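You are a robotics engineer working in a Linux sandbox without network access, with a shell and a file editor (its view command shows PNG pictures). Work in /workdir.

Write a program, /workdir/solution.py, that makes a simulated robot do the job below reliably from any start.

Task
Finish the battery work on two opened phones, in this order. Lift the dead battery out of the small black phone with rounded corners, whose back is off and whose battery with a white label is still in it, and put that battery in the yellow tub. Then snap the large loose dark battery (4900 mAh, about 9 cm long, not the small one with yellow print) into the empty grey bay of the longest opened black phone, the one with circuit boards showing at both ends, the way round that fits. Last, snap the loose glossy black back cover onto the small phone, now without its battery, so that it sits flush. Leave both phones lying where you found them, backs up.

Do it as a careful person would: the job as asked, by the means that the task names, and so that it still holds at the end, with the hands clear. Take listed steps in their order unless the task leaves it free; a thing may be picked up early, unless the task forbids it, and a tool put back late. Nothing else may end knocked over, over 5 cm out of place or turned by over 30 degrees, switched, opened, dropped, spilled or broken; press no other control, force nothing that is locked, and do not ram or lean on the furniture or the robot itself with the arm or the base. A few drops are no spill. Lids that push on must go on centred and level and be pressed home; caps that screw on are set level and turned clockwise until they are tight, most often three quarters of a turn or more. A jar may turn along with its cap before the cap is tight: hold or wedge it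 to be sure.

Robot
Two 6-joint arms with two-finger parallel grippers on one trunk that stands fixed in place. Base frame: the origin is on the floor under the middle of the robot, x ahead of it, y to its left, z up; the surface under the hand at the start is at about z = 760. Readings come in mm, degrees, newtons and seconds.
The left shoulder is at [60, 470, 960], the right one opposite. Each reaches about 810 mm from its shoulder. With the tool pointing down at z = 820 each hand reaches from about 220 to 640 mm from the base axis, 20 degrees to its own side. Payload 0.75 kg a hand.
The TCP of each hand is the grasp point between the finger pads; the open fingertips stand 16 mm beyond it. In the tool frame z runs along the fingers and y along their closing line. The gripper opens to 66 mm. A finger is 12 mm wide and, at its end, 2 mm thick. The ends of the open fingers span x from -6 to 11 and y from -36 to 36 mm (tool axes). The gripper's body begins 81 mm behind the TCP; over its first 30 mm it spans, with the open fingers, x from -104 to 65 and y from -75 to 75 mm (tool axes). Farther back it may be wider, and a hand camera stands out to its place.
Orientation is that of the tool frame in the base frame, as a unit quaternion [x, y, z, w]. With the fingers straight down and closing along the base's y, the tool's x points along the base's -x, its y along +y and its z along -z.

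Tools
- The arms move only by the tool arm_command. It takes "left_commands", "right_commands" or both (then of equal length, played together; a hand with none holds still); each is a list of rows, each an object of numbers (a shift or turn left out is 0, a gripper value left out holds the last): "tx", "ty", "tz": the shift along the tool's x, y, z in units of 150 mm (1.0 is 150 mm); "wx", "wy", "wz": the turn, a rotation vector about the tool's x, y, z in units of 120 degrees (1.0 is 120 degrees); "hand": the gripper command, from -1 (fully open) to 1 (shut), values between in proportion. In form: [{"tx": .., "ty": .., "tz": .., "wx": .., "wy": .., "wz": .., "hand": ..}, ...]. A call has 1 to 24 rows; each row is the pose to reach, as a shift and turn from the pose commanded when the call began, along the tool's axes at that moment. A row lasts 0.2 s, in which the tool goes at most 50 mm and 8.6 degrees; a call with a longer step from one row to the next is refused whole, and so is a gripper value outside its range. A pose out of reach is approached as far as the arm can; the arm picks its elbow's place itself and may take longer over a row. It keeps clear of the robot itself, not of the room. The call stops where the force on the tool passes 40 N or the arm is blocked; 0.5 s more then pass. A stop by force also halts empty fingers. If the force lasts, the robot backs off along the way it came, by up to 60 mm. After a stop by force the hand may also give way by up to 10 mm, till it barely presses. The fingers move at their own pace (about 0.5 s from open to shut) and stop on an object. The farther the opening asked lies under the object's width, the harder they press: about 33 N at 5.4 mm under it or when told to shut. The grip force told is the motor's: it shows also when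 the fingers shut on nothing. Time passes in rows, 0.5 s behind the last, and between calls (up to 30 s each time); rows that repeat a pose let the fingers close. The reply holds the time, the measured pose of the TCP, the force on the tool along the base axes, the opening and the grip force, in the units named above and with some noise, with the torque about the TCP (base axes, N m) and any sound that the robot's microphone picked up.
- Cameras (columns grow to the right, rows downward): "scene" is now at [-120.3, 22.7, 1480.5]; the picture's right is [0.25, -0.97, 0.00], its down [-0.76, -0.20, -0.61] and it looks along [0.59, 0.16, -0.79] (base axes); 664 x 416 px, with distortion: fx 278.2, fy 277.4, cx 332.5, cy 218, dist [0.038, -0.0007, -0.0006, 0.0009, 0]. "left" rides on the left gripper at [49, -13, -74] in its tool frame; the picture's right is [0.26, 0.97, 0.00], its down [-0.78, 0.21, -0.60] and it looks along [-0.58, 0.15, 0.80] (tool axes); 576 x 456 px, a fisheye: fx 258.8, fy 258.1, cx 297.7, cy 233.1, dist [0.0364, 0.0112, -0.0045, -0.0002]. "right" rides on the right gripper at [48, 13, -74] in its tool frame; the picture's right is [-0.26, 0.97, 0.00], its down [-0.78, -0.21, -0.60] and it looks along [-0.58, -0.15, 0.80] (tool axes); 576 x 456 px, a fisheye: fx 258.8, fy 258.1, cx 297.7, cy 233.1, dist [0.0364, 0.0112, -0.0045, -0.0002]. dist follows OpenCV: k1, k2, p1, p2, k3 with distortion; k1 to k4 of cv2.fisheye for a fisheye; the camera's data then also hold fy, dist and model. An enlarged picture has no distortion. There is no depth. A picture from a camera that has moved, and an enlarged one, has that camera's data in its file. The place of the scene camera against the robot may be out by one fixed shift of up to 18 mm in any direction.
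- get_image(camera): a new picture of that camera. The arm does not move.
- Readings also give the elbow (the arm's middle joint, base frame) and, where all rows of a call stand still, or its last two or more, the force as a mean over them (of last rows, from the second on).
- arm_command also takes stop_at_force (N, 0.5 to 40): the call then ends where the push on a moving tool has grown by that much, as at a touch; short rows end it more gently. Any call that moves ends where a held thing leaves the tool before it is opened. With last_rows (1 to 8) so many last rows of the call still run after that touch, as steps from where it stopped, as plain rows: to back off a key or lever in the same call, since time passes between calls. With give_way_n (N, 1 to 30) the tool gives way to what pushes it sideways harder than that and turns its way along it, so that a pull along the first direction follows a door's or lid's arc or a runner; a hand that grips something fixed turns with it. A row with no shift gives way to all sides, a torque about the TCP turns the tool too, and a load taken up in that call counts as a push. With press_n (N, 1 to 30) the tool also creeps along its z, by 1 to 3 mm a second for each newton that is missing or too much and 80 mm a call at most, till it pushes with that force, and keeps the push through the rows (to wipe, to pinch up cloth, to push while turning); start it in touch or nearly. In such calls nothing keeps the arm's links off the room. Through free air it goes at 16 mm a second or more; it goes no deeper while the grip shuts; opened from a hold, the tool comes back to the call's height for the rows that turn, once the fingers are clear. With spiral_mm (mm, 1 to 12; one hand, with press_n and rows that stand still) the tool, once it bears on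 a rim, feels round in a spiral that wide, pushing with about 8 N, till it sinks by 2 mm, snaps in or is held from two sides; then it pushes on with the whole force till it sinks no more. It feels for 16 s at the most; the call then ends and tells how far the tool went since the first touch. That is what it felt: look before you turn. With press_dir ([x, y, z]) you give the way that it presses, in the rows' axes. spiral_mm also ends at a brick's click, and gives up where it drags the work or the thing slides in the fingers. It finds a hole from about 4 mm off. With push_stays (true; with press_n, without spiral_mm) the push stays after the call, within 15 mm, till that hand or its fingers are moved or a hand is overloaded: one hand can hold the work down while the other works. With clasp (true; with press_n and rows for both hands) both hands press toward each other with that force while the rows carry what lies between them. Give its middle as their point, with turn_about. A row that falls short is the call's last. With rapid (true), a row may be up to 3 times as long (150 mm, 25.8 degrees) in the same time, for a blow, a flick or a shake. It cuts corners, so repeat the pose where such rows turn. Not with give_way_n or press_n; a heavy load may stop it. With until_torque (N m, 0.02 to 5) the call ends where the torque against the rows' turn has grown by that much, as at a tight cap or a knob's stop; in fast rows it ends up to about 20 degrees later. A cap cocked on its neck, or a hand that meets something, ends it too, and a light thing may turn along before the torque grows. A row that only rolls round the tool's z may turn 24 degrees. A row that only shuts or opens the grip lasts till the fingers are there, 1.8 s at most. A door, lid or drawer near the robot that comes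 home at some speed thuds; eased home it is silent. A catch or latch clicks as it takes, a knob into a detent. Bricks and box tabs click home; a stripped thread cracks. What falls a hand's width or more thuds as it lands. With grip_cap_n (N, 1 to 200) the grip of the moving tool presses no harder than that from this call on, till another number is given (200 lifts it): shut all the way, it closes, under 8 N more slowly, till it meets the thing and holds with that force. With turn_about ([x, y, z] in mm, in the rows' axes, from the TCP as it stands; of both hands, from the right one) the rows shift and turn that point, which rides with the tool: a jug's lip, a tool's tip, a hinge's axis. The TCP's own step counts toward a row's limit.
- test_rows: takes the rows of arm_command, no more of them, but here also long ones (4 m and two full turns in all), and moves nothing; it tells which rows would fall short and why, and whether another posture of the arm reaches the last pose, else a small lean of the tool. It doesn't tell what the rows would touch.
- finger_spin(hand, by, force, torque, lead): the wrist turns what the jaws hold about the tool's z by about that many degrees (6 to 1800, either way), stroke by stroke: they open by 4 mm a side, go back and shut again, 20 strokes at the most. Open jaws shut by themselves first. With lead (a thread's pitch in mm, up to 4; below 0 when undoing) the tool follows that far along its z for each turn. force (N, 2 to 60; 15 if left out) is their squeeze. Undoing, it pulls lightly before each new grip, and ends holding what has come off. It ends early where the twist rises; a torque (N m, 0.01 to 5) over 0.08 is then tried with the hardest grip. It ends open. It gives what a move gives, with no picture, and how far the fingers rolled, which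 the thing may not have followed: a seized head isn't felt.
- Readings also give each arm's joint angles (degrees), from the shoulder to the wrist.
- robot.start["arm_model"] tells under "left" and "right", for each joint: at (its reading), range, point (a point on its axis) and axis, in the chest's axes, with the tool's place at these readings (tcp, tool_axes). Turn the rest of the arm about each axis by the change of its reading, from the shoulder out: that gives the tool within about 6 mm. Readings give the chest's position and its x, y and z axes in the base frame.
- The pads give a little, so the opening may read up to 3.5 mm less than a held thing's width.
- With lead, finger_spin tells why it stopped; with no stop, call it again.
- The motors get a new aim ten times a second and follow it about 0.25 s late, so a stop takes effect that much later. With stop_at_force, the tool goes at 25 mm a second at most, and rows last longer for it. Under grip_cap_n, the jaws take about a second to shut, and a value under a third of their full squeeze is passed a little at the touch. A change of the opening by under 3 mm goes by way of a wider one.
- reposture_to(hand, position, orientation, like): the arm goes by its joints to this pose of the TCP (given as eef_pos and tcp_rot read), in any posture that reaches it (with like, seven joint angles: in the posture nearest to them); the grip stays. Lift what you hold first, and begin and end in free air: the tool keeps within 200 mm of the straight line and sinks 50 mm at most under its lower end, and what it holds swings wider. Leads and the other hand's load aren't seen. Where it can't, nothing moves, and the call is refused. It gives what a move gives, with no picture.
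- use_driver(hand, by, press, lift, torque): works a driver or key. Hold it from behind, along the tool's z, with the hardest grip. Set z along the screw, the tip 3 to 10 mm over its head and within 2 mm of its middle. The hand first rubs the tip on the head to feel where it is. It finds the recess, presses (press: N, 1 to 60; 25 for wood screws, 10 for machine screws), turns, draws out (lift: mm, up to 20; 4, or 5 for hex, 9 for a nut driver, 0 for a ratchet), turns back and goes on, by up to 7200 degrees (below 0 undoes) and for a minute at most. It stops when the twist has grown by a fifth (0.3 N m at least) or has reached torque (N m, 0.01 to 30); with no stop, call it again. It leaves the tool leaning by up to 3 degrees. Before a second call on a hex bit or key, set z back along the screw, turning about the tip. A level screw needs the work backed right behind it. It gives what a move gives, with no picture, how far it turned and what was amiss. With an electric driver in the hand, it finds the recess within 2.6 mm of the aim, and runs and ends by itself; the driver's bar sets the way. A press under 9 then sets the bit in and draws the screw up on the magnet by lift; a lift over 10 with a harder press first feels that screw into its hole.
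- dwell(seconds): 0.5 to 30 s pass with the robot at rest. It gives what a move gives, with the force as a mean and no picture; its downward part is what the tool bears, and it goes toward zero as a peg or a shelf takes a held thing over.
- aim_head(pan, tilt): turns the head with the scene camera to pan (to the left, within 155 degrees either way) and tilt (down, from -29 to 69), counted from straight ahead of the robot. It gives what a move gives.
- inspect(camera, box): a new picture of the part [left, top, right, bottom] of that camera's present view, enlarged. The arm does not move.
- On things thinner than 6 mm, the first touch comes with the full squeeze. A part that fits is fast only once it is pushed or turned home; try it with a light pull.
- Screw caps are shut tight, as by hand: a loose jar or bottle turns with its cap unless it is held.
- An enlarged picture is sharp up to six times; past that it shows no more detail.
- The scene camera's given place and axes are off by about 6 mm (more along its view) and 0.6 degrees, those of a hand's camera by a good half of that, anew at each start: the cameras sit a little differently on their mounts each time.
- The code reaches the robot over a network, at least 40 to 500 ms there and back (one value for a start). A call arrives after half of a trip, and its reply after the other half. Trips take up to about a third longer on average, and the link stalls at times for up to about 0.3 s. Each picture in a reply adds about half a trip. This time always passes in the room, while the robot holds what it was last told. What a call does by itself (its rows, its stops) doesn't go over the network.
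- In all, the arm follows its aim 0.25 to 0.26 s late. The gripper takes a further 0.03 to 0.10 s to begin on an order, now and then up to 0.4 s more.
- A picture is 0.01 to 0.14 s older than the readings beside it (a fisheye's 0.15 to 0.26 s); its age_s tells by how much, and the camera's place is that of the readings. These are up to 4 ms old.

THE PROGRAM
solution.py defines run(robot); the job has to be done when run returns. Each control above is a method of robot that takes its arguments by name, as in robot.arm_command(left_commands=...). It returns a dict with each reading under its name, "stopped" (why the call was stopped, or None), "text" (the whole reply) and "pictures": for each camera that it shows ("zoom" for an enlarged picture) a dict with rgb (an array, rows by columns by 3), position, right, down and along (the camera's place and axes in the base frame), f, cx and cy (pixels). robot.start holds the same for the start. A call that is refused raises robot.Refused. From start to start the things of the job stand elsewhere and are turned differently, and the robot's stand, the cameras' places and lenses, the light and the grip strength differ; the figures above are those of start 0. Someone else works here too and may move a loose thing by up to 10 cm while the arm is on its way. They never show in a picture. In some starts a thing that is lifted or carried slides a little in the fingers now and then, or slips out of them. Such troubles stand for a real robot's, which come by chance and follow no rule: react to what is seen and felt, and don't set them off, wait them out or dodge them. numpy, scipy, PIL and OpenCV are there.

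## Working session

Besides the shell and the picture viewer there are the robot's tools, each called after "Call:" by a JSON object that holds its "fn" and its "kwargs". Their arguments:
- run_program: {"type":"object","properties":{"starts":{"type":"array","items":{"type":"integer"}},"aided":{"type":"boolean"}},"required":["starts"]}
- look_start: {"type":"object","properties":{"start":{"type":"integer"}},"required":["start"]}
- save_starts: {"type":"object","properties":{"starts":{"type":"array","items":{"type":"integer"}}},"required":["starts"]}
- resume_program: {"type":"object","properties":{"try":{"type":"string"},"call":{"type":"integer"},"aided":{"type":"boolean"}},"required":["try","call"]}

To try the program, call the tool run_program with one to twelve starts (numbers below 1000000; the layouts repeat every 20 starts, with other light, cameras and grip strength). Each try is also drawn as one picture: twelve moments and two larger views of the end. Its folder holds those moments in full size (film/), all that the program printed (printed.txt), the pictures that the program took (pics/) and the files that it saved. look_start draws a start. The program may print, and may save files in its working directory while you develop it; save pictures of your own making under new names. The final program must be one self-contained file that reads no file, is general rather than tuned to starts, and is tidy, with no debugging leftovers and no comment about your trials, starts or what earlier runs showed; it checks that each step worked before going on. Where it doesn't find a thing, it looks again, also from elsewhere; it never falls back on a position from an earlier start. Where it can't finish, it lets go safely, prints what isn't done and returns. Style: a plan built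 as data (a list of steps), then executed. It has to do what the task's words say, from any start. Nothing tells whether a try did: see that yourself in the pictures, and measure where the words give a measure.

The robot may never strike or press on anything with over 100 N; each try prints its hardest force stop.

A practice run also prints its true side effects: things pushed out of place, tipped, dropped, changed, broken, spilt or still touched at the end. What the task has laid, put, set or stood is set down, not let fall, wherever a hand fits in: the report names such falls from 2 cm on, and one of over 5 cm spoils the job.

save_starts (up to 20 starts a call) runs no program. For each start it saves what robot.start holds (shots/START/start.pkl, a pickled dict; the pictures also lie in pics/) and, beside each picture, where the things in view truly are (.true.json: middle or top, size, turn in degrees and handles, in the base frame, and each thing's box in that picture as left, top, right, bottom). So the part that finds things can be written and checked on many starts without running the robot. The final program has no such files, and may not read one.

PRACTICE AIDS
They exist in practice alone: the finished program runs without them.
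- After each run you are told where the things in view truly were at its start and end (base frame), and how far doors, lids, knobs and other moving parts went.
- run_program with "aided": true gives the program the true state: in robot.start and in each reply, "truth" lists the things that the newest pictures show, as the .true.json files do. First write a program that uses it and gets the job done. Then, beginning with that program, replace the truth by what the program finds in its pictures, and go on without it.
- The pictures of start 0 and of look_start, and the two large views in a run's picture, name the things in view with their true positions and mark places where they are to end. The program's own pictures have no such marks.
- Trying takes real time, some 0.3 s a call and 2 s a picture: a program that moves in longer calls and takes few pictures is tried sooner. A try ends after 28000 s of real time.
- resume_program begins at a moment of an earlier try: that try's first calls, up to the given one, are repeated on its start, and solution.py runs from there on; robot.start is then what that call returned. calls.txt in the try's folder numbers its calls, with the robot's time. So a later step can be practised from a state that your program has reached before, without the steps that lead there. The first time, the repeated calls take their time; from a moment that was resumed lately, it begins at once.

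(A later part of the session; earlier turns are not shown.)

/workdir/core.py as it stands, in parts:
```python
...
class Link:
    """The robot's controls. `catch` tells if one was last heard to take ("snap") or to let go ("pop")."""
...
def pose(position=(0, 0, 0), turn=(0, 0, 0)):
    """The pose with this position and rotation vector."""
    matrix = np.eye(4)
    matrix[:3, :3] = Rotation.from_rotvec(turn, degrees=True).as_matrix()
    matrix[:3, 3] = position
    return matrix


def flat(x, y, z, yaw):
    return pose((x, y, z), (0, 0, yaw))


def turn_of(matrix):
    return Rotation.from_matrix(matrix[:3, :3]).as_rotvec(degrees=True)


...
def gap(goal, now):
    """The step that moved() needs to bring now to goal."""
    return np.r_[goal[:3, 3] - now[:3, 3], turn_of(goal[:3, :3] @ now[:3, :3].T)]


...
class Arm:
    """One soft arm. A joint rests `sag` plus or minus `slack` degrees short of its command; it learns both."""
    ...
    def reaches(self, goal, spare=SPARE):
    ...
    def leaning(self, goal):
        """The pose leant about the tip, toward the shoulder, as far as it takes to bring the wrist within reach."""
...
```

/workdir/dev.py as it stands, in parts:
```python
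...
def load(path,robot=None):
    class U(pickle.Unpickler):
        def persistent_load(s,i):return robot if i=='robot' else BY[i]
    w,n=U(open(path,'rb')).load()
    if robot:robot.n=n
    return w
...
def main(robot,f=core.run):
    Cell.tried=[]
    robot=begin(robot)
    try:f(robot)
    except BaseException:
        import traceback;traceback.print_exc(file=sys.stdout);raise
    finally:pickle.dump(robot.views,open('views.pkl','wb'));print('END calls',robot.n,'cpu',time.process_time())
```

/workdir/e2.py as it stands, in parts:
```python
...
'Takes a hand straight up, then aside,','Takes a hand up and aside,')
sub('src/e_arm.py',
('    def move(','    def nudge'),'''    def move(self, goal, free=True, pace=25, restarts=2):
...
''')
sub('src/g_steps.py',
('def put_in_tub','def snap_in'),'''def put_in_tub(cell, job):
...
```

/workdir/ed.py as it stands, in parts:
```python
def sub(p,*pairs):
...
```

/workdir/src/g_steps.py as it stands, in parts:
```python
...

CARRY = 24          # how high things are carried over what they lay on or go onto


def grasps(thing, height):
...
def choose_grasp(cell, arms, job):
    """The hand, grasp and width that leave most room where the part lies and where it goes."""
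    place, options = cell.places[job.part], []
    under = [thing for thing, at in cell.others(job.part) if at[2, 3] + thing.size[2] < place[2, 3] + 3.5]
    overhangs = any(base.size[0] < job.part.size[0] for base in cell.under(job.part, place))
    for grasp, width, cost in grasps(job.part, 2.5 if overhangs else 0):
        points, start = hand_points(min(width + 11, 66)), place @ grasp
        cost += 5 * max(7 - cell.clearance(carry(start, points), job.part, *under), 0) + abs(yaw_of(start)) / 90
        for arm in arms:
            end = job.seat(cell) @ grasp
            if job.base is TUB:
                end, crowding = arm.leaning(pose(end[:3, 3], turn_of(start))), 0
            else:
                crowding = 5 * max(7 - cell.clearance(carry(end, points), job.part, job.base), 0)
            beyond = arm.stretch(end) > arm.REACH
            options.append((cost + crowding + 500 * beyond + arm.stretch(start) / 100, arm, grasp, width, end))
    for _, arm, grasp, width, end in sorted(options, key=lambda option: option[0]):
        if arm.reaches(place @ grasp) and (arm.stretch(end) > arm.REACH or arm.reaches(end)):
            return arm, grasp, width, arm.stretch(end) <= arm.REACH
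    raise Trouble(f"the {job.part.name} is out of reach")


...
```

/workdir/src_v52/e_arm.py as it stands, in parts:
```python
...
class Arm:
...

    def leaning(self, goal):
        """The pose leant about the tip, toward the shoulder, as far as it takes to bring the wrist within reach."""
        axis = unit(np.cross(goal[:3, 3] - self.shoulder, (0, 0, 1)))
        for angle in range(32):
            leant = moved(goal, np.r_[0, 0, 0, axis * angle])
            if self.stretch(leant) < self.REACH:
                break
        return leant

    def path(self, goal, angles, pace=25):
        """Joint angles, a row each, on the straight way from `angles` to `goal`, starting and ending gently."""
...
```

```bash
cd /workdir; cat src/c_things.py src/b_vision.py src/d_bench.py
```

```text
# ---------------------------------------------------------------- the things of the job

@dataclass(frozen=True, eq=False)
class Thing:
    """Its frame lies in the middle of its underside: x across it, y toward its head, z up."""
    name: str
    size: tuple
    floors: tuple       # the heights at which a loose part may lie level on or in it
    proof: float        # the share of its edges that must show to tell it from look-alikes
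    edges: np.ndarray

    def corners(self, at, margin=0.0):
        width, length, height = self.size
        box = product((-width / 2 - margin, width / 2 + margin), (-length / 2 - margin, length / 2 + margin),
                      (0, height))
        return carry(at, np.array(list(box)))

    def footprint(self, at):
        return carry(at, outline(0, 0, 0, *self.size[:2], 0, EITHER, spacing=8)[:, :3])

    def beside(self, at, points):
        """How far the points lie outside it, seen from above."""
        beyond = np.abs(carry(inv(at), points)[..., :2]) - np.array(self.size[:2]) / 2
        return norm(beyond.clip(0), axis=-1) + beyond.max(-1).clip(max=0)

    def distance(self, at, points, margin=0, inside=False):
        """How near the points come to it, or to its wall from the inside; less than zero if they strike it."""
        beside = -self.beside(at, points) - 3 if inside else self.beside(at, points) - margin
        beyond = np.c_[beside, points[:, 2] - at[2, 3] - self.size[2]]
        return (norm(beyond.clip(0), axis=1) + beyond.max(1).clip(max=0)).min()


SMALL_PHONE = Thing("small phone", (56, 121, 4.2), (4.2, 5.2), 0.72, np.vstack([
    outline(0, 0, 3.6, 55.2, 120.1, 11.9, EITHER),
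    outline(8.1, 30.1, 4.1, 20.3, 16.3, 1.6, LIGHTER),         # card holder
    outline(0, -12, 4.3, 44.2, 58.2, 1.5, LIGHTER)]))          # battery bed
DEAD_BATTERY = Thing("dead battery", (42, 55, 4.2), (), 0.77, np.vstack([
    outline(0, 0, 4.0, 42, 55, 2, EITHER, spacing=3),
    outline(0, 4.0, 4.2, 24.2, 10.2, 0.5, LIGHTER),            # label
    outline(0, -21, 4.2, 41, 6.2, 0.5, LIGHTER)]))             # hatched band
UPTURNED_BATTERY = Thing("upturned battery", (42, 55, 4.2), (), 0.75, outline(0, 0, 4.0, 42, 55, 2, EITHER))
COVER = Thing("back cover", (57, 122, 6), (), 0.7, np.vstack([
    outline(0, 0, 0, 56.75, 122.35, 12.4, EITHER, bulge=8.8, spacing=2.5),
    outline(-14.85, 44.95, 6, 10.7, 12.2, 3.9, LIGHTER, spacing=0.8),     # camera ring
    outline(-15, 45, 6, 5.9, 5.9, 2.95, DARKER, spacing=0.7),
    outline(6.4, 46, 6, 17, 1.1, 0, LIGHTER),                  # speaker slit
    outline(-2, -24.85, 6, 17.6, 2.5, 0, LIGHTER, spacing=0.8)]))     # maker's name
NEW_BATTERY = Thing("large battery", (62, 88, 4.5), (), 0.66, np.vstack([
    outline(0, 0, 4.4, 62.2, 88.3, 2.8, EITHER, spacing=2),
    lines([(-25.4, 19.4, 4.4), (-23.3, -1.4, 4.4), (-12.8, 1.7, 4.4), (-14.8, 21.4, 4.4)], LIGHTER),    # printed frame
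    outline(-11.1, -38, 4.6, 10.85, 12.3, 0.5, LIGHTER, spacing=1),   # contact tab
    outline(3, -10, 4.4, 9.54, 9.54, 4.77, LIGHTER, spacing=1),       # printed symbols
    outline(-25, -13, 4.4, 5.3, 5.3, 2.65, LIGHTER, spacing=1),
    outline(15.15, 28, 4.4, 5.7, 5.7, 2, LIGHTER, spacing=1)]))
LONG_PHONE = Thing("long phone", (74, 163, 7.6), (3, 4, 7.6), 0.58, np.vstack([
    outline(0, 0, 7.6, 74.2, 163.3, 9.4, EITHER, spacing=3),   # rim
    outline(0, 0, 7.5, 69.85, 158.9, 7.5, EITHER, spacing=3),
    outline(-2, -11, 3, 62.85, 88.7, 2.7, LIGHTER, spacing=2),  # bay
    outline(0, -68.1, 5, 65.2, 19.1, 3.3, LIGHTER, spacing=2),  # lower board and its parts
    outline(-21, -66, 7.1, 17.2, 13.3, 2.3, LIGHTER),
    outline(-3, -71, 7.5, 10.2, 8.3, 1.6, LIGHTER),
    outline(-14, 72, 7.5, 15.3, 8.3, 2.2, LIGHTER),            # parts of the main board
    outline(-24, 39, 7.4, 12.2, 6.2, 0.5, LIGHTER),
    outline(3, 61, 7.25, 11.3, 12.35, 2.9, LIGHTER),
    outline(3, 40, 7.2, 7.2, 11.35, 2.3, LIGHTER),
    outline(-5, 39, 7.3, 3.9, 9.2, 1.6, LIGHTER),
    outline(20.1, 36, 6.7, 11.1, 4.2, 0.5, LIGHTER)]))
TUB = Thing("yellow tub", (120, 90, 60), (2,), 0.72, np.vstack([
    outline(0, 0, 60, 120, 90, 12, EITHER, spacing=2),
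    outline(0, 0, 60, 116, 86, 10, DARKER, spacing=2)]))


# ---------------------------------------------------------------- pictures

def blur(image, sigma):
    return cv2.GaussianBlur(image, (0, 0), sigma)


def sample(image, pixels):
    pixels = np.clip(pixels, -1e4, 1e4).astype(np.float32)
    return cv2.remap(image, pixels[..., 0], pixels[..., 1], cv2.INTER_LINEAR, borderMode=cv2.BORDER_REPLICATE)


class View:
    """An enlarged picture. `told` is the camera's pose as read, `pose` the best estimate of the true one."""

    def __init__(self, picture):
        self.rgb = blur(np.asarray(picture["rgb"], np.float32).clip(0), 0.6)
        self.f = picture["f"]
        self.centre = np.array([picture["cx"], picture["cy"]]) - 0.5
        axes = np.array([picture["right"], picture["down"], picture["along"]]).T
        self.told = self.pose = pose(picture["position"], turn_of(axes))
        self.open = np.zeros(self.rgb.shape[:2], np.uint8)
        self.open[4:-4, 4:-4] = 1

    def project(self, points):
        local = carry(inv(self.pose), points)
        return self.f * local[..., :2] / np.maximum(local[..., 2:], 1.0) + self.centre

    def shows(self, pixels):
        index = np.clip(np.round(pixels), 0, np.array(self.open.shape[::-1]) - 1).astype(int)
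        return self.open[index[..., 1], index[..., 0]] > 0

    def share(self, edges, at):
        """The share of a model's edges that is in view."""
        return self.shows(self.project(carry(at, edges[:, :3]))).mean()

    def laid(self, at, height):
        """A pose laid level and slid along the line of sight till it lies at this height over the bench."""
        sight = at[:3, 3] - self.pose[:3, 3]
        return flat(*(at[:3, 3] + sight * (TABLE_Z + height - at[2, 3]) / sight[2]), yaw_of(at))

    def posed(self, at):
        other = copy(self)
        other.pose = at
        return other

    def without(self, solids):
        """The same view, blind where these solids (each given by its corners) show in it."""
        rest = copy(self)
        rest.open = self.open.copy()
        for corners in solids:
            pixels = np.round(self.project(corners).clip(-2e4, 2e4)).astype(np.int32)
            cv2.fillConvexPoly(rest.open, cv2.convexHull(pixels), 0)
        return rest


def stitch(tiles):
    """One picture from overlapping enlarged pictures of a camera that stood still."""
    f = np.mean([tile["f"] for tile in tiles])
    corners = [(np.array([(0, 0), tile["rgb"].shape[1::-1]]) - (tile["cx"] - 0.5, tile["cy"] - 0.5)) * f / tile["f"]
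               for tile in tiles]
    low, high = np.min(corners, axis=(0, 1)), np.max(corners, axis=(0, 1))
    size = tuple(int(v) for v in high - low)
    total, weight = np.zeros((*size[::-1], 3), np.float32), np.zeros(size[::-1], np.float32)
    for tile, corner in zip(tiles, corners):
        warp = np.c_[np.eye(2) * f / tile["f"], corner[0] - low]
        ramps = [np.minimum(np.arange(n), np.arange(n)[::-1]).clip(2, 30) - 2 for n in tile["rgb"].shape[:2]]
        share = cv2.warpAffine(np.outer(*ramps).astype(np.float32), warp, size)
        image = cv2.warpAffine(tile["rgb"].astype(np.float32), warp, size, flags=cv2.INTER_CUBIC)
        both = (share > 0) & (weight > 0)
        if both.any():
            image *= np.median((total[both].sum(1) / weight[both] + 1) / (image[both].sum(1) + 1))
        total += image * share[..., None]
        weight += share
    rgb = total / np.maximum(weight, 1e-6)[..., None]
    return dict(tiles[0], f=f, cx=0.5 - low[0], cy=0.5 - low[1], rgb=rgb)


# ---------------------------------------------------------------- edge models

LIGHTER, DARKER, EITHER = 1, -1, 0      # the inside of an outline against its outside


def outline(x, y, z, width, length, corner, shade, bulge=0.0, spacing=1.5):
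    """Points round a level rounded rectangle, as rows of place (3), direction (3), shade and bulge.

    The bulge is the radius of a rounded side, whose silhouette depends on the line of sight.
    """
    points, normals = [], []
    for side in range(4):
        out = np.round([np.cos(side * np.pi / 2), np.sin(side * np.pi / 2)])
        along = np.array([-out[1], out[0]])
        reach, half = np.roll([width / 2, length / 2], side)
        half -= corner
        count = int(np.ceil(2 * half / spacing - 0.8))
        for share in (np.arange(count) + 0.5) / max(count, 1):
            points.append(out * reach + along * half * (2 * share - 1))
            normals.append(out)
        count = int(corner * np.pi / 2 / spacing)
        for angle in (np.arange(count) + 0.5) / max(count, 1) * np.pi / 2:
            normals.append(out * np.cos(angle) + along * np.sin(angle))
            points.append(out * (reach - corner) + along * half + normals[-1] * corner)
    return np.array([(x + p[0], y + p[1], z, -n[1], n[0], 0, shade, bulge) for p, n in zip(points, normals)])


def lines(corners, shade, spacing=1.0):
    """Points along straight edges that run counterclockwise from corner to corner, in the same form."""
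    return np.array([(*point, *unit(b - a), shade, 0) for a, b in pairwise(np.array(corners))
                     for point in np.linspace(a, b, int(norm(b - a) / spacing) + 2)[1:-1]])


def edge_points(view, edges, at):
    """Places and directions of a model's edges as this view sees them."""
    points, directions = carry(at, edges[:, :3]), edges[:, 3:6] @ at[:3, :3].T
    slant = np.arcsin(unit(np.cross(points - view.pose[:3, 3], directions)) @ at[:3, 2:3]).clip(0.14)
    rounding = np.cross(directions, at[:3, 2]) * (np.cos(slant) - 1) + at[:3, 2] * (np.sin(slant) - 0.14)
    return points + edges[:, 7:] * rounding, directions


def match_edges(view, edges, at, reach):
    """Looks up to `reach` pixels across each model edge for an edge in the picture.

    Gives the points, the pixels per mm of their shifts, the misses in pixels, the weights and which are in view.
    """
    points, directions = edge_points(view, edges, at)
    pixels = view.project(points)
    along = unit(view.project(points + 0.1 * directions) - pixels)
    across = np.c_[-along[:, 1], along[:, 0]]
    offsets = np.arange(-reach - 1, reach + 1.01, 0.5)
    line = pixels[:, None] + across[:, None] * offsets[:, None]
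    profile = np.mean([sample(view.rgb, line + along[:, None] * side) for side in (-1.5, 0, 1.5)], axis=0)
    fall = (profile[:, :-2] - profile[:, 2:]) / np.sqrt(profile.mean(axis=(1, 2), keepdims=True) + 10)
    fall = np.where(edges[:, 6:7] == EITHER, np.sqrt((fall ** 2).mean(2)), fall.mean(2) * edges[:, 6:7])
    before, here, after, offsets = fall[:, :-2], fall[:, 1:-1], fall[:, 2:], offsets[2:-2]
    merit = ((here >= before) & (here > after)) * np.sqrt(here.clip(0)) * np.exp(-0.7 * (offsets / reach) ** 2)
    best = np.arange(len(points)), merit.argmax(1)
    before, here, after = before[best], here[best], after[best]
    miss = offsets[best[1]] + (0.25 * (before - after) / np.minimum(before - 2 * here + after, -1e-6)).clip(-1, 1)
    seen = view.shows(line[:, 0]) & view.shows(line[:, -1])
    weight = (seen & (merit[best] > 0)) * here ** 4 / (here ** 4 + 0.2 ** 4)
    gain = np.stack([((view.project(points + 0.1 * axis) - pixels) * across).sum(1) * 10 for axis in np.eye(3)], 1)
    return points, gain, miss, weight, seen


def pose_gain(points, gain, centre):
    """Pixels per mm and degree of a step of the whole model about `centre`."""
    return np.c_[gain, np.radians(np.cross(points - centre, gain))]


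def robust_step(gain, miss, weight, width, stiffness, strain=0.0):
    """The step that best explains the misses, ignoring those far beyond `width`, against springs to the guess."""
    step = np.zeros(gain.shape[1])
    for scale in (3, 2, 1, 1):
        trust = weight / (1 + ((miss - gain @ step) / (width * scale)) ** 2) ** 2
        step = np.linalg.solve((gain.T * trust) @ gain + np.diag(stiffness),
                               gain.T @ (trust * miss) - stiffness * strain)
    return step


LYING = np.array([30, 30, 1e-3, 1e-3, 1e-3, 30])      # how far a guess may be out, in mm and degrees
PROPPED = np.full(6, 30)
PINCHED = np.array([5, 0.1, 1, 0.2, 5, 0.2])


def agreement(view, edges, at):
    """The share of a model's edges in view that the picture bears out."""
    _, _, miss, weight, seen = match_edges(view, edges, at, 3)
    return (weight * (np.abs(miss) < 0.9)).sum() / max(seen.sum(), 0.4 * len(edges))


def fit(view, edges, guess, play=LYING, reaches=(6, 4, 2.5, 2)):
    """The pose near `guess` that lays a model's edges on the picture's, and how well they agree."""
    at = guess
    for reach in reaches:
        points, gain, miss, weight, _ = match_edges(view, edges, at, reach)
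        at = moved(at, robust_step(pose_gain(points, gain, at[:3, 3]), miss, weight, reach / 3,
                                   1 / np.square(play), gap(at, guess)))
    return at, agreement(view, edges, at)


def search(view, edges, area, count=16, cell=1.25):
    """The likeliest poses of a model that lies anywhere in `area` (x from, x to, y from, y to)."""
    level = edges[:, 2].mean()
    x, y = np.mgrid[area[0]:area[1]:cell, area[2]:area[3]:cell]
    pixels = view.project(np.dstack([x, y, np.full(x.shape, TABLE_Z + level)]))
    top = sample(np.sqrt(blur(view.rgb.mean(2), 0.8) + 10), pixels)
    slope = (np.gradient(top, axis=0) + 1j * np.gradient(top, axis=1)) * view.shows(pixels)
    size = np.abs(slope) + 1e-9
    strength = size ** 2 / (size ** 2 + 0.1 ** 2 + blur(size, 3) ** 2)
    shape = [fft.next_fast_len(n + 40) for n in top.shape]
    soft = np.exp(-2 * np.pi ** 2 * np.add.outer(fft.fftfreq(shape[0]) ** 2, fft.fftfreq(shape[1]) ** 2) * 0.7)
    spectra = [(fft.fft2(strength * (slope / size) ** n, shape) * soft).astype(np.complex64) for n in (1, 2)]
    middle = np.array([x.mean(), y.mean(), TABLE_Z])
    sight = middle - view.pose[:3, 3]
    best, best_yaw = np.zeros(top.shape, np.float32), np.zeros(top.shape)
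    for yaw in range(0, 360, 3):
        points, directions = edge_points(view, edges, flat(*middle, yaw))
        points, inward = points - middle - (0, 0, level), directions @ (1j, -1, 0)
        cells = tuple((np.round((points[:, :2] - points[:, 2:] * sight[:2] / sight[2]) / cell).astype(int) % shape).T)
        total = 0
        for spectrum, value in zip(spectra, (2 * inward * edges[:, 6], inward ** 2 * (edges[:, 6] == EITHER))):
            stamp = np.zeros(shape, np.complex64)
            np.add.at(stamp, cells, value)
            total = total + spectrum * fft.fft2(stamp).conj()
        score = fft.ifft2(total).real[:top.shape[0], :top.shape[1]]
        best_yaw[score > best] = yaw
        best = np.maximum(best, score)
    peaks = np.argsort(-best * (best == cv2.dilate(best, np.ones((5, 5)))), axis=None)[:count]
    return [flat(x.flat[i], y.flat[i], TABLE_Z, best_yaw.flat[i]) for i in peaks]


def ranked(options):
    """Pairs of something and its merit, the best first."""
    return sorted(options, key=lambda option: -option[1])


def best_of(options):
    return ranked(options)[0]


# ---------------------------------------------------------------- where a camera truly is

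def level_camera(view, places):
    """Corrects the height and tilt of the scene camera so that the things show in their known sizes."""
    places = dict(places)
    for reach in (4, 3, 2, 2):
        gains, misses, weights = [], [], []
        for n, (thing, at) in enumerate(places.items()):
            points, gain, miss, weight, _ = match_edges(view, thing.edges, at, reach)
            full = np.zeros((len(miss), 3 + 3 * len(places)))
            full[:, :3] = -pose_gain(points, gain, view.pose[:3, 3])[:, 2:5]
            full[:, 3 * n + 3:3 * n + 6] = pose_gain(points, gain, at[:3, 3])[:, (0, 1, 5)]
            gains.append(full), misses.append(miss), weights.append(weight)
        stiffness = np.r_[1e-4, 0.05, 0.05, np.full(3 * len(places), 1e-6)]
        steps = robust_step(np.vstack(gains), np.concatenate(misses), np.concatenate(weights), reach / 3, stiffness)
        view.pose = moved(view.pose, np.r_[0, 0, steps[:3], 0])
        for thing, (x, y, yaw) in zip(places, steps[3:].reshape(-1, 3)):
            places[thing] = moved(places[thing], np.array([x, y, 0, 0, 0, yaw]))
    return places


class Bench:
    """A top view of the bench's grain, 1 mm a cell, from which a hand camera tells its true pose."""
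    GROUND = np.dstack([*np.mgrid[50.:800, -700.:600], np.full((750, 1300), TABLE_Z)])

    def __init__(self, view):
        self.map, self.known = self.grain(view, self.GROUND)

    @staticmethod
    def grain(view, ground, allowed=True):
        """The fine pattern of the surface, freed of light and shade, and where it is seen."""
        pixels = view.project(ground)
        seen = view.shows(pixels) & allowed
        mask = seen.astype(np.float32)

        def mean(image, sigma):
            return blur(image * mask, sigma) / (blur(mask, sigma) + 1e-6)

        top = sample(np.log(blur(view.rgb.mean(2), 0.6) + 30), pixels)
        detail = (mean(top, 0.9) - mean(top, 3)) * mask
        return detail / np.sqrt(mean(detail ** 2, 3) + 0.006 ** 2), seen

    def window(self, view):
        height = view.pose[2, 3] - TABLE_Z
        middle = carry(view.pose, np.array([0, -0.35, 0.94]) * height) - self.GROUND[0, 0]
        radius = np.clip(1.15 * height, 130, 230)
        return tuple(slice(max(int(c - radius), 0), max(int(c + radius), 50)) for c in middle[:2])

    def match_patches(self, view, reach, half=16):
        """The camera's rough pose, from patches of grain found up to `reach` mm from where they were expected."""
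        window = self.window(view)
        ground = self.GROUND[window]
        grain, seen = self.grain(view, ground)
        grain, known = blur(grain, 1.0), blur(self.map[window], 1.0)
        pairs = []
        for i, j in product(*(range(half, n - half, 14) for n in grain.shape)):
            patch = np.s_[i - half:i + half + 1, j - half:j + half + 1]
            if seen[patch].mean() > 0.8 and grain[patch].std() > 0.15:
                i0, j0 = max(i - half - reach, 0), max(j - half - reach, 0)
                near = known[i0:i + half + reach + 1, j0:j + half + reach + 1]
                _, score, _, (dj, di) = cv2.minMaxLoc(cv2.matchTemplate(near, grain[patch], cv2.TM_CCOEFF_NORMED))
                if 0.55 < score < 0.9999:
                    pairs.append((ground[i, j], ground[i0 + di + half, j0 + dj + half]))
        if len(pairs) < 10:
            return view.pose
        expected, found = np.array(pairs).transpose(1, 0, 2)
        good = cv2.findHomography(expected[:, :2], found[:, :2], cv2.RANSAC, 1.5, maxIters=4000)[1].ravel() > 0
        if good.sum() < 10:
            return view.pose
        back = inv(view.pose)
        rays = carry(back, expected[good])
        _, turn, shift = cv2.solvePnP(found[good], rays[:, :2] / rays[:, 2:], np.eye(3), None,
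                                      np.radians(turn_of(back)), back[:3, 3].copy(), True)
        return inv(pose(shift.ravel(), np.degrees(turn.ravel())))

    def align(self, view):
        """The camera's exact pose, from a rough one, and the area in mm2 over which the grain agrees."""
        window = self.window(view)
        ground, known = self.GROUND[window], self.map[window]
        for _ in range(12):
            grain, seen = self.grain(view, ground, self.known[window])
            likeness = blur(grain * known, 4) / np.sqrt(blur(grain ** 2, 4) * blur(known ** 2 * seen, 4) + 1e-3)
            use = (cv2.erode(seen.astype(np.uint8), np.ones((7, 7))) > 0) & (likeness > 0.6)
            points, sight = ground[use], ground[use] - view.pose[:3, 3]
            slope = np.stack([part[use] for part in np.gradient((grain + known) / 2)], 1)
            gain = pose_gain(points, np.c_[slope, -(slope * sight[:, :2]).sum(1) / sight[:, 2]], view.pose[:3, 3])
            weight = (likeness[use] - 0.6) / (1.1 - likeness[use]) * unit(sight)[:, 2] ** 2
            pull = gain.T @ (weight * (grain - known)[use])
            step = np.linalg.solve((gain.T * weight) @ gain + 0.01 * np.eye(6), pull)
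            view.pose = moved(view.pose, step)
            if np.abs(step).max() < 0.02:
                break
        return view.pose, (likeness[use] > 0.8).sum()
```

```bash
cd /workdir; ls shots | head -50 | tr '\n' ' '; cat > t15.py <<'E'
import pickle,json,glob,numpy as np
from core import *
class R:
    Refused=Exception
for s in range(20):
    r=R();r.start=pickle.load(open(f'shots/{s}/start.pkl','rb'))
    link=Link(r);arms=[Arm(link,'left'),Arm(link,'right')]
    T={}
    for f in glob.glob(f'shots/{s}/pics/*.true.json'):
        j=json.load(open(f))
        for t in (j if isinstance(j,list) else j.get('things',[])):T[t['name']]=t
    def c(n):
        t=T.get(n);return np.array(t.get('centre') or t.get('middle')) if t else None
    tub=c('yellow dead cell tub');ph=c('black smartphone')
    out=[]
    for a in arms:
        g=flat(tub[0],tub[1],762,0);l=a.leaning(g);out.append((a.side,round(float(norm(gap(l,g)[3:]))),a.reaches(flat(ph[0],ph[1],764,0))))
    print(s,tub[:2],ph[:2],out)
E
python3 t15.py
```

```text
0 1 10 11 12 13 14 15 16 17 18 19 2 3 4 5 6 7 8 9 0 [420.  10.] [460. 150.] [('left', 3, True), ('right', 8, False)]
1 [370. -40.] [410. 100.] [('left', 7, True), ('right', 0, False)]
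2 [370.  10.] [410. 150.] [('left', 0, True), ('right', 0, False)]
3 [420.  10.] [460. 150.] [('left', 3, True), ('right', 8, False)]
4 [370.  10.] [410. 150.] [('left', 0, True), ('right', 0, False)]
5 [370. -90.] [410.  50.] [('left', 18, True), ('right', 0, False)]
6 [420.  10.] [460. 150.] [('left', 3, True), ('right', 8, False)]
7 [370. -40.] [410. 100.] [('left', 7, True), ('right', 0, False)]
8 [370. -40.] [410. 100.] [('left', 7, True), ('right', 0, False)]
9 [420. -40.] [460. 100.] [('left', 14, True), ('right', 0, False)]
10 [420.  10.] [460. 150.] [('left', 3, True), ('right', 8, False)]
11 [370. -40.] [410. 100.] [('left', 7, True), ('right', 0, False)]
12 [420.  10.] [460. 150.] [('left', 3, True), ('right', 8, False)]
13 [370. -40.] [410. 100.] [('left', 7, True), ('right', 0, False)]
14 [420. -40.] [460. 100.] [('left', 14, True), ('right', 0, False)]
15 [370. -40.] [410. 100.] [('left', 7, True), ('right', 0, False)]
16 [370. -40.] [410. 100.] [('left', 7, True), ('right', 0, False)]
17 [370. -40.] [410. 100.] [('left', 7, True), ('right', 0, False)]
18 [370.  10.] [410. 150.] [('left', 0, True), ('right', 0, False)]
19 [420. -40.] [460. 100.] [('left', 14, True), ('right', 0, False)]
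```

```bash
cd /workdir; cp -r src src_v54; python3 - <<'E'
from ed import sub
sub('src/e_arm.py',
'''    def leaning(self, goal):
''','''    def leaning(self, goal, most=31):
''','''        for angle in range(32):
''','''        for angle in range(most + 1):
''')
sub('src/g_steps.py',
'''arm.leaning(pose(end[:3, 3], turn_of(start))), 0''','''arm.leaning(pose(end[:3, 3], turn_of(start)), TUB_LEAN), 0''',
'''CARRY = 24          # how high things are carried over what they lay on or go onto
''','''CARRY = 24          # how high things are carried over what they lay on or go onto
TUB_LEAN = 25       # how far a hand may have to lean to reach into the tub
''')
E
sh build.sh
cat > hand_test.py <<'E'
"""Practice only: allows no lean over the tub, so that the battery goes to the other hand."""
import dev, core
core.TUB_LEAN=5
def run(robot):
    dev.main(robot)
E
cat > solution.py <<'E'
import sys; sys.path.insert(0,'/workdir')
import hand_test
def run(robot):
    hand_test.run(robot)
E
```

```text
(no output)
```

Call:
{"fn": "run_program", "kwargs": {"starts": [205,209,214,201,207,219], "aided": true}}

```text
start 205: the program ran to its end; ended at 437 s after 241 calls; force stops 0; side effects: none; picture: runs/055_start205/film.png
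truly, at the start (base frame, mm): black smartphone middle [410.0, 50.0, 762.0], turned -90.0 degrees; old phone battery middle [398.0, 50.0, 766.0], turned -90.0 degrees; yellow dead cell tub middle [370.0, -90.0, 790.0], turned -90.0 degrees; opened smartphone middle [398.0, -337.0, 764.0], turned 95.0 degrees; black back cover middle [270.0, 70.0, 763.0], turned 0.0 degrees; steel screw tray middle [525.0, 120.0, 766.0], turned -86.0 degrees; large phone battery middle [260.0, -250.0, 762.0], turned 0.0 degrees; red socket switch middle [550.0, 303.0, 798.0], turned to -12.0 degrees (shut -12.0, open 12.0); white phone frame middle [577.0, -320.0, 764.0], turned -63.0 degrees; white tablet middle [639.0, -125.0, 773.0], turned -95.0 degrees; black tablet middle [652.0, -135.0, 764.0], turned -93.0 degrees
truly, at the end (base frame, mm): black smartphone middle [408.0, 51.0, 762.0], turned -91.0 degrees; old phone battery middle [379.0, -97.0, 764.0], turned -91.0 degrees; yellow dead cell tub middle [372.0, -89.0, 790.0], turned -90.0 degrees; opened smartphone middle [398.0, -335.0, 764.0], turned 95.0 degrees; large phone battery middle [410.0, -336.0, 765.0], turned 95.0 degrees; red socket switch middle [550.0, 303.0, 798.0], turned to -12.0 degrees (shut -12.0, open 12.0); white phone frame middle [577.0, -320.0, 764.0], turned -63.0 degrees; main circuit board middle [590.0, -469.0, 761.0], turned -91.0 degrees; toothbrush middle [630.0, -500.0, 768.0], turned 86.0 degrees
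truly, parts that move: red socket switch turns from -12 (shut) to 12 (open) degrees: -12 at the start, -12 to -12 on the way, -12 at the end; tweezer leg turns from 0 (shut) to 3 (open) degrees: -0 at the start, -0 to -0 on the way, -0 at the end

start 209: the program ran to its end; ended at 815 s after 384 calls; force stops 0; side effects: none; picture: runs/055_start209/film.png
truly, at the start (base frame, mm): black smartphone middle [460.0, 100.0, 762.0], turned -90.0 degrees; old phone battery middle [448.0, 100.0, 766.0], turned -90.0 degrees; yellow dead cell tub middle [420.0, -40.0, 790.0], turned -90.0 degrees; opened smartphone middle [430.0, -311.0, 764.0], turned -163.0 degrees; black back cover middle [320.0, 120.0, 763.0], turned 0.0 degrees; large phone battery middle [310.0, -200.0, 762.0], turned 0.0 degrees; steel screw tray middle [575.0, 170.0, 766.0], turned -86.0 degrees; white phone frame middle [627.0, -269.0, 764.0], turned -63.0 degrees; red socket switch middle [600.0, 353.0, 798.0], turned to -12.0 degrees (shut -12.0, open 12.0); white tablet middle [689.0, -74.0, 773.0], turned -95.0 degrees
truly, at the end (base frame, mm): black smartphone middle [462.0, 90.0, 762.0], turned -90.0 degrees; old phone battery middle [450.0, 90.0, 766.0], turned -90.0 degrees; yellow dead cell tub middle [420.0, -40.0, 790.0], turned -90.0 degrees; opened smartphone middle [430.0, -311.0, 764.0], turned -163.0 degrees; large phone battery middle [310.0, -200.0, 762.0], turned 0.0 degrees; red socket switch middle [600.0, 353.0, 798.0], turned to -12.0 degrees (shut -12.0, open 12.0); black back cover middle [320.0, 120.0, 763.0], turned 0.0 degrees; main circuit board middle [641.0, -418.0, 761.0], turned -91.0 degrees; white phone frame middle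 [627.0, -269.0, 764.0], turned -63.0 degrees; steel screw tray middle [575.0, 170.0, 766.0], turned -86.0 degrees
truly, parts that move: red socket switch turns from -12 (shut) to 12 (open) degrees: -12 at the start, -12 to -12 on the way, -12 at the end

start 214: the program ran to its end; ended at 718 s after 385 calls; force stops 0; side effects: none; picture: runs/055_start214/film.png
truly, at the start (base frame, mm): black smartphone middle [460.0, 100.0, 762.0], turned -90.0 degrees; old phone battery middle [448.0, 100.0, 766.0], turned -90.0 degrees; yellow dead cell tub middle [420.0, -40.0, 790.0], turned -90.0 degrees; opened smartphone middle [445.0, -202.0, 764.0], turned 107.0 degrees; black back cover middle [320.0, 120.0, 763.0], turned 0.0 degrees; large phone battery middle [310.0, -200.0, 762.0], turned 0.0 degrees; steel screw tray middle [575.0, 170.0, 766.0], turned -86.0 degrees; red socket switch middle [600.0, 353.0, 798.0], turned to -12.0 degrees (shut -12.0, open 12.0); white phone frame middle [627.0, -269.0, 764.0], turned -63.0 degrees
truly, at the end (base frame, mm): black smartphone middle [469.0, 90.0, 762.0], turned -91.0 degrees; old phone battery middle [457.0, 90.0, 766.0], turned -91.0 degrees; yellow dead cell tub middle [420.0, -40.0, 790.0], turned -90.0 degrees; opened smartphone middle [445.0, -202.0, 764.0], turned 107.0 degrees; large phone battery middle [310.0, -200.0, 762.0], turned 0.0 degrees; red socket switch middle [600.0, 353.0, 798.0], turned to -12.0 degrees (shut -12.0, open 12.0); black back cover middle [320.0, 120.0, 763.0], turned 0.0 degrees; main circuit board middle [641.0, -418.0, 761.0], turned -91.0 degrees; white phone frame middle [627.0, -269.0, 764.0], turned -63.0 degrees; steel screw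 tray middle [575.0, 170.0, 766.0], turned -86.0 degrees
truly, parts that move: red socket switch turns from -12 (shut) to 12 (open) degrees: -12 at the start, -12 to -12 on the way, -12 at the end

start 201: the program ran to its end; ended at 451 s after 258 calls; force stops 0; side effects: none; picture: runs/055_start201/film.png
truly, at the start (base frame, mm): black smartphone middle [410.0, 100.0, 762.0], turned -90.0 degrees; old phone battery middle [398.0, 100.0, 766.0], turned -90.0 degrees; yellow dead cell tub middle [370.0, -40.0, 790.0], turned -90.0 degrees; opened smartphone middle [387.0, -238.0, 764.0], turned 114.0 degrees; large phone battery middle [260.0, -200.0, 762.0], turned 0.0 degrees; black back cover middle [270.0, 120.0, 763.0], turned 0.0 degrees; white phone frame middle [577.0, -270.0, 764.0], turned -63.0 degrees; steel screw tray middle [525.0, 170.0, 766.0], turned -86.0 degrees; white tablet middle [639.0, -75.0, 773.0], turned -95.0 degrees; black tablet middle [652.0, -85.0, 764.0], turned -93.0 degrees
truly, at the end (base frame, mm): black smartphone middle [412.0, 86.0, 762.0], turned -90.0 degrees; old phone battery middle [373.0, -46.0, 764.0], turned -89.0 degrees; yellow dead cell tub middle [370.0, -40.0, 790.0], turned -90.0 degrees; opened smartphone middle [388.0, -239.0, 764.0], turned 114.0 degrees; large phone battery middle [398.0, -237.0, 765.0], turned 114.0 degrees; red socket switch middle [550.0, 353.0, 798.0], turned to -12.0 degrees (shut -12.0, open 12.0); main circuit board middle [590.0, -419.0, 761.0], turned -91.0 degrees; white phone frame middle [577.0, -270.0, 764.0], turned -63.0 degrees; steel screw tray middle [525.0, 170.0, 766.0], turned -86.0 degrees; black back cover middle [412.0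, 86.0, 767.0], turned -90.0 degrees; toothbrush middle [630.0, -450.0, 768.0], turned 86.0 degrees
truly, parts that move: red socket switch turns from -12 (shut) to 12 (open) degrees: -12 at the start, -12 to -12 on the way, -12 at the end; tweezer leg turns from 0 (shut) to 3 (open) degrees: -0 at the start, -0 to -0 on the way, -0 at the end

start 207: the program ran to its end; ended at 287 s after 137 calls; force stops 0; side effects: none; picture: runs/055_start207/film.png
truly, at the start (base frame, mm): black smartphone middle [410.0, 100.0, 762.0], turned -90.0 degrees; old phone battery middle [398.0, 100.0, 766.0], turned -90.0 degrees; yellow dead cell tub middle [370.0, -40.0, 790.0], turned -90.0 degrees; opened smartphone middle [348.0, -303.0, 764.0], turned 13.0 degrees; black back cover middle [270.0, 120.0, 763.0], turned 0.0 degrees; steel screw tray middle [525.0, 170.0, 766.0], turned -86.0 degrees; large phone battery middle [260.0, -200.0, 762.0], turned 0.0 degrees; red socket switch middle [550.0, 353.0, 798.0], turned to -12.0 degrees (shut -12.0, open 12.0); white tablet middle [639.0, -75.0, 773.0], turned -95.0 degrees; black tablet middle [652.0, -85.0, 764.0], turned -93.0 degrees
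truly, at the end (base frame, mm): black smartphone middle [408.0, 103.0, 762.0], turned -91.0 degrees; old phone battery middle [370.0, -48.0, 764.0], turned -91.0 degrees; yellow dead cell tub middle [370.0, -40.0, 790.0], turned -90.0 degrees; opened smartphone middle [349.0, -303.0, 764.0], turned 13.0 degrees; large phone battery middle [350.0, -314.0, 765.0], turned 13.0 degrees; red socket switch middle [550.0, 353.0, 798.0], turned to -12.0 degrees (shut -12.0, open 12.0); main circuit board middle [590.0, -419.0, 761.0], turned -91.0 degrees; white phone frame middle [577.0, -270.0, 764.0], turned -63.0 degrees; toothbrush middle [630.0, -450.0, 768.0], turned 86.0 degrees; black back cover middle [408.0, 103.0, 767.0], turned -91.0 degrees; steel screw tray middle [525.0, 170.0, 766.0], turned -86.0 degrees
truly, parts that move: red socket switch turns from -12 (shut) to 12 (open) degrees: -12 at the start, -12 to -12 on the way, -12 at the end; side power key slides from 0 (shut) to 0 (open) mm: -0 at the start, -0 to -0 on the way, -0 at the end; tweezer leg turns from 0 (shut) to 3 (open) degrees: -0 at the start, -0 to -0 on the way, -0 at the end

start 219: the program ran to its end; ended at 741 s after 383 calls; force stops 0; side effects: none; picture: runs/055_start219/film.png
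truly, at the start (base frame, mm): black smartphone middle [460.0, 100.0, 762.0], turned -90.0 degrees; old phone battery middle [448.0, 100.0, 766.0], turned -90.0 degrees; yellow dead cell tub middle [420.0, -40.0, 790.0], turned -90.0 degrees; opened smartphone middle [463.0, -265.0, 764.0], turned -176.0 degrees; black back cover middle [320.0, 120.0, 763.0], turned 0.0 degrees; large phone battery middle [310.0, -200.0, 762.0], turned 0.0 degrees; steel screw tray middle [575.0, 170.0, 766.0], turned -86.0 degrees
truly, at the end (base frame, mm): black smartphone middle [476.0, 107.0, 762.0], turned -89.0 degrees; old phone battery middle [464.0, 107.0, 766.0], turned -89.0 degrees; yellow dead cell tub middle [420.0, -40.0, 790.0], turned -90.0 degrees; opened smartphone middle [463.0, -265.0, 764.0], turned -176.0 degrees; large phone battery middle [310.0, -200.0, 762.0], turned 0.0 degrees; red socket switch middle [600.0, 353.0, 798.0], turned to -12.0 degrees (shut -12.0, open 12.0); black back cover middle [320.0, 120.0, 763.0], turned 0.0 degrees; main circuit board middle [640.0, -419.0, 761.0], turned -91.0 degrees; white phone frame middle [627.0, -270.0, 764.0], turned -63.0 degrees
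truly, parts that move: red socket switch turns from -12 (shut) to 12 (open) degrees: -12 at the start, -12 to -12 on the way, -12 at the end; tweezer leg turns from 0 (shut) to 3 (open) degrees: -0 at the start, -0 to -0 on the way, -0 at the end
```

```bash
cd /workdir; python3 rep.py 055 | cut -c1-1500
```

```text
055_start201 DONE | NF S upturned 0.5/1.0 | grasp left [ 0. 0. 0.83 10. -0. 90. ] | NF H small 0.28/0.37 | Trouble: the small phone came up with its battery | NF S upturned 0.55/1.0 | grasp left [ 0. 0. 0.83 10. -0. 90. ] | grasp left [ 0. 0. 0.83 10. -0. 90. ] | NF H small 0.32/0.37 | Trouble: the small phone came up with its battery | NF S upturned 0.55/1.0 | grasp left [ 0. 0. 0.83 10. -0. 90. ] | grasp left [ 0. 0. 0.83 10. -0. 90. ] | NF H small 0.3/0.36 | Trouble: the small phone came up with its battery | NF S upturned 0.55/1.0 | grasp left [ 0. 0. 0.83 10. -0. 90. ] | grasp left [ 0. 0. 0.83 10. -0. 90. ] | NF H small 0.22/0.31 | Trouble: the small phone came up with its battery | NF S upturned 0.58/1.0 | grasp left [ 0. 0. 0.83 10. -0. 90. ] | grasp left [ 0. 0. 0.83 10. -0. 90. ] | 149'pop' | DONE | 210'snap' | DONE | 252'snap' | DONE | END calls 258 cpu 49.251695379
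055_start205 DONE | NF S upturned 0.5/1.0 | grasp right [-0. -8.25 1.67 20. -0. 90. ] | grasp right [ 0. 0. 2.5 30. -0. 90. ] | 31'pop' | 32'snap' | Trouble: the small phone came up with its battery | NF S upturned 0.48/1.0 | grasp right [ 0. 0. 2.5 30. -0. 90. ] | grasp right [ 0. 0. 2.5 30. -0. 90. ] | 69'pop' | DONE | SLIP107 | MOVED S large [-0.5, 16.9, 2.7, 3.1] 0.99 | grasp right [ -0. 13.2 0. 0. 0. -90. ] | lowhold large0.07 | Trouble: the large battery has slipped in the fingers | SLIP138 | MOVED S large [-0.9, 0.8, 7.6, -0.1] 0.99 | 185'snap' | DONE | lowhold back0.64 | 235'snap' | DONE | END calls 241 cpu 48.238893318
055_start207 DONE | NF S upturned 0.52/1.0 | 25'pop' | DONE | 83'snap' | DONE | 131'snap' | DONE | END calls 137 cpu 31.356622496
055_start209 DONE | NF S upturned 0.46/1.0 | grasp left [ 0. 0. 1.67 20. -0. 90. ] | grasp left [ 0. 0. 1.67 20. -0. 90. ] | NF H small 0.29/0.32 | Trouble: the small phone came up with its battery | NF S upturned 0.42/1.0 | grasp left [ 0. 0. 1.67 20. -0. 90. ] | grasp left [ 0. 0. 1.67 20. -0. 90. ] | NF H small 0.2/0.34 | Trouble: the small phone came up with its battery | NF S upturned 0.49/1.0 | grasp left [ 0. 0. 1.67 20. -0. 90. ] | grasp left [ 0. 0. 1.67 20. -0. 90. ] | 86'pop' | 87'snap' | NF H small 0.29/0.32 | Trouble: the small phone came up with its battery | NF S upturned 0.65/1.0 | grasp left [ 0. 0. 1.67 20. -0. 90. ] | grasp left [ 0. 0. 1.67 20. -0. 90. ] | NF H small 0.18/0.36 | Trouble: the small phone came up with its battery | NF S upturned 0.49/1.0 | grasp left [ 0. 0. 1.67 20. -0. 90. ] | grasp left [ 0. 0. 1.67 20. -0. 90. ] | Trouble: the small phone came up with its battery | NF S upturned 0.5/1.0 | grasp left [ 0. 0. 1.67 20. -0. 90. ] | grasp left [ 0. 0. 1.67 20. -0. 90. ] | NF H small 0.23/0.32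 | Trouble: the small phone came up with its battery | NF S upturned 0.6/1.0 | grasp left [ 0. 0. 1.67 20. -0. 90. ] | grasp left [ 0. 0. 1.67 20. -0. 90. ] | NF H small 0.24/0.36 | Trouble: the small phone came up with its battery | NF S upturned 0.59/1.0 | grasp left [ 0. 0. 1.67 20. -0. 90. ] | grasp left [ 0. 0. 1.67 20. -0. 90. ] | NF H small 0.2/0.37 | Trouble: the small phone came up with its battery | NF S upturned 0.6/1.0 | grasp left [ 0. 0. 1.6
055_start214 DONE | NF S upturned 0.46/1.0 | grasp left [ 0. 0. 1.67 20. -0. 90. ] | grasp left [ 0. 0. 1.67 20. -0. 90. ] | NF H small 0.28/0.36 | Trouble: the small phone came up with its battery | NF S upturned 0.5/1.0 | grasp left [ 0. 0. 1.67 20. -0. 90. ] | grasp left [ 0. 0. 1.67 20. -0. 90. ] | NF H small 0.24/0.34 | Trouble: the small phone came up with its battery | NF S upturned 0.51/1.0 | grasp left [ 0. 0. 1.67 20. -0. 90. ] | grasp left [ 0. 0. 1.67 20. -0. 90. ] | NF H small 0.25/0.32 | Trouble: the small phone came up with its battery | NF S upturned 0.61/1.0 | grasp left [ 0. 0. 1.67 20. -0. 90. ] | grasp left [ 0. 0. 1.67 20. -0. 90. ] | NF H small 0.27/0.33 | Trouble: the small phone came up with its battery | NF S upturned 0.66/1.0 | grasp left [ 0. 0. 1.67 20. -0. 90. ] | grasp left [ 0. 0. 1.67 20. -0. 90. ] | NF H small 0.27/0.32 | Trouble: the small phone came up with its battery | NF S upturned 0.61/1.0 | grasp left [ 0. 0. 1.67 20. -0. 90. ] | grasp left [ 0. 0. 1.67 20. -0. 90. ] | NF H small 0.17/0.34 | Trouble: the small phone came up with its battery | NF S upturned 0.61/1.0 | grasp left [ 0. 0. 1.67 20. -0. 90. ] | grasp left [ 0. 0. 1.67 20. -0. 90. ] | NF H small 0.26/0.31 | Trouble: the small phone came up with its battery | NF S upturned 0.58/1.0 | grasp left [ 0. 0. 1.67 20. -0. 90. ]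 | grasp left [ 0. 0. 1.67 20. -0. 90. ] | NF H small 0.29/0.32 | Trouble: the small phone came up with its battery | NF S upturned 0.61/1.0 | grasp left [ 0. 
055_start219 DONE | NF S upturned 0.5/1.0 | grasp left [ 0. 0. 1.67 20. -0. 90. ] | grasp left [ 0. 0. 1.67 20. -0. 90. ] | NF H small 0.29/0.34 | Trouble: the small phone came up with its battery | NF S upturned 0.52/1.0 | grasp left [ 0. 0. 1.67 20. -0. 90. ] | grasp left [ 0. 0. 1.67 20. -0. 90. ] | NF H small 0.3/0.33 | Trouble: the small phone came up with its battery | NF S upturned 0.5/1.0 | grasp left [ 0. 0. 1.67 20. -0. 90. ] | grasp left [ 0. 0. 1.67 20. -0. 90. ] | NF H small 0.16/0.33 | Trouble: the small phone came up with its battery | NF S upturned 0.53/1.0 | grasp left [ 0. 0. 1.67 20. -0. 90. ] | grasp left [ 0. 0. 1.67 20. -0. 90. ] | NF H small 0.32/0.33 | Trouble: the small phone came up with its battery | NF S upturned 0.63/1.0 | grasp left [ 0. 0. 1.67 20. -0. 90. ] | grasp left [ 0. 0. 1.67 20. -0. 90. ] | NF H small 0.3/0.32 | Trouble: the small phone came up with its battery | NF S upturned 0.49/1.0 | grasp left [ 0. 0. 1.67 20. -0. 90. ] | grasp left [ 0. 0. 1.67 20. -0. 90. ] | NF H small 0.29/0.33 | Trouble: the small phone came up with its battery | NF S upturned 0.52/1.0 | grasp left [ 0. 0. 1.67 20. -0. 90. ] | grasp left [ 0. 0. 1.67 20. -0. 90. ] | NF H small 0.28/0.34 | Trouble: the small phone came up with its battery | NF S upturned 0.5/1.0 | grasp left [ 0. 0. 1.67 20. -0. 90. ] | grasp left [ 0. 0. 1.67 20. -0. 90. ] | NF H small 0.3/0.33 | Trouble: the small phone came up with its battery | NF S upturned 0.52/1.0 | grasp left [ 0. 0. 1.
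```

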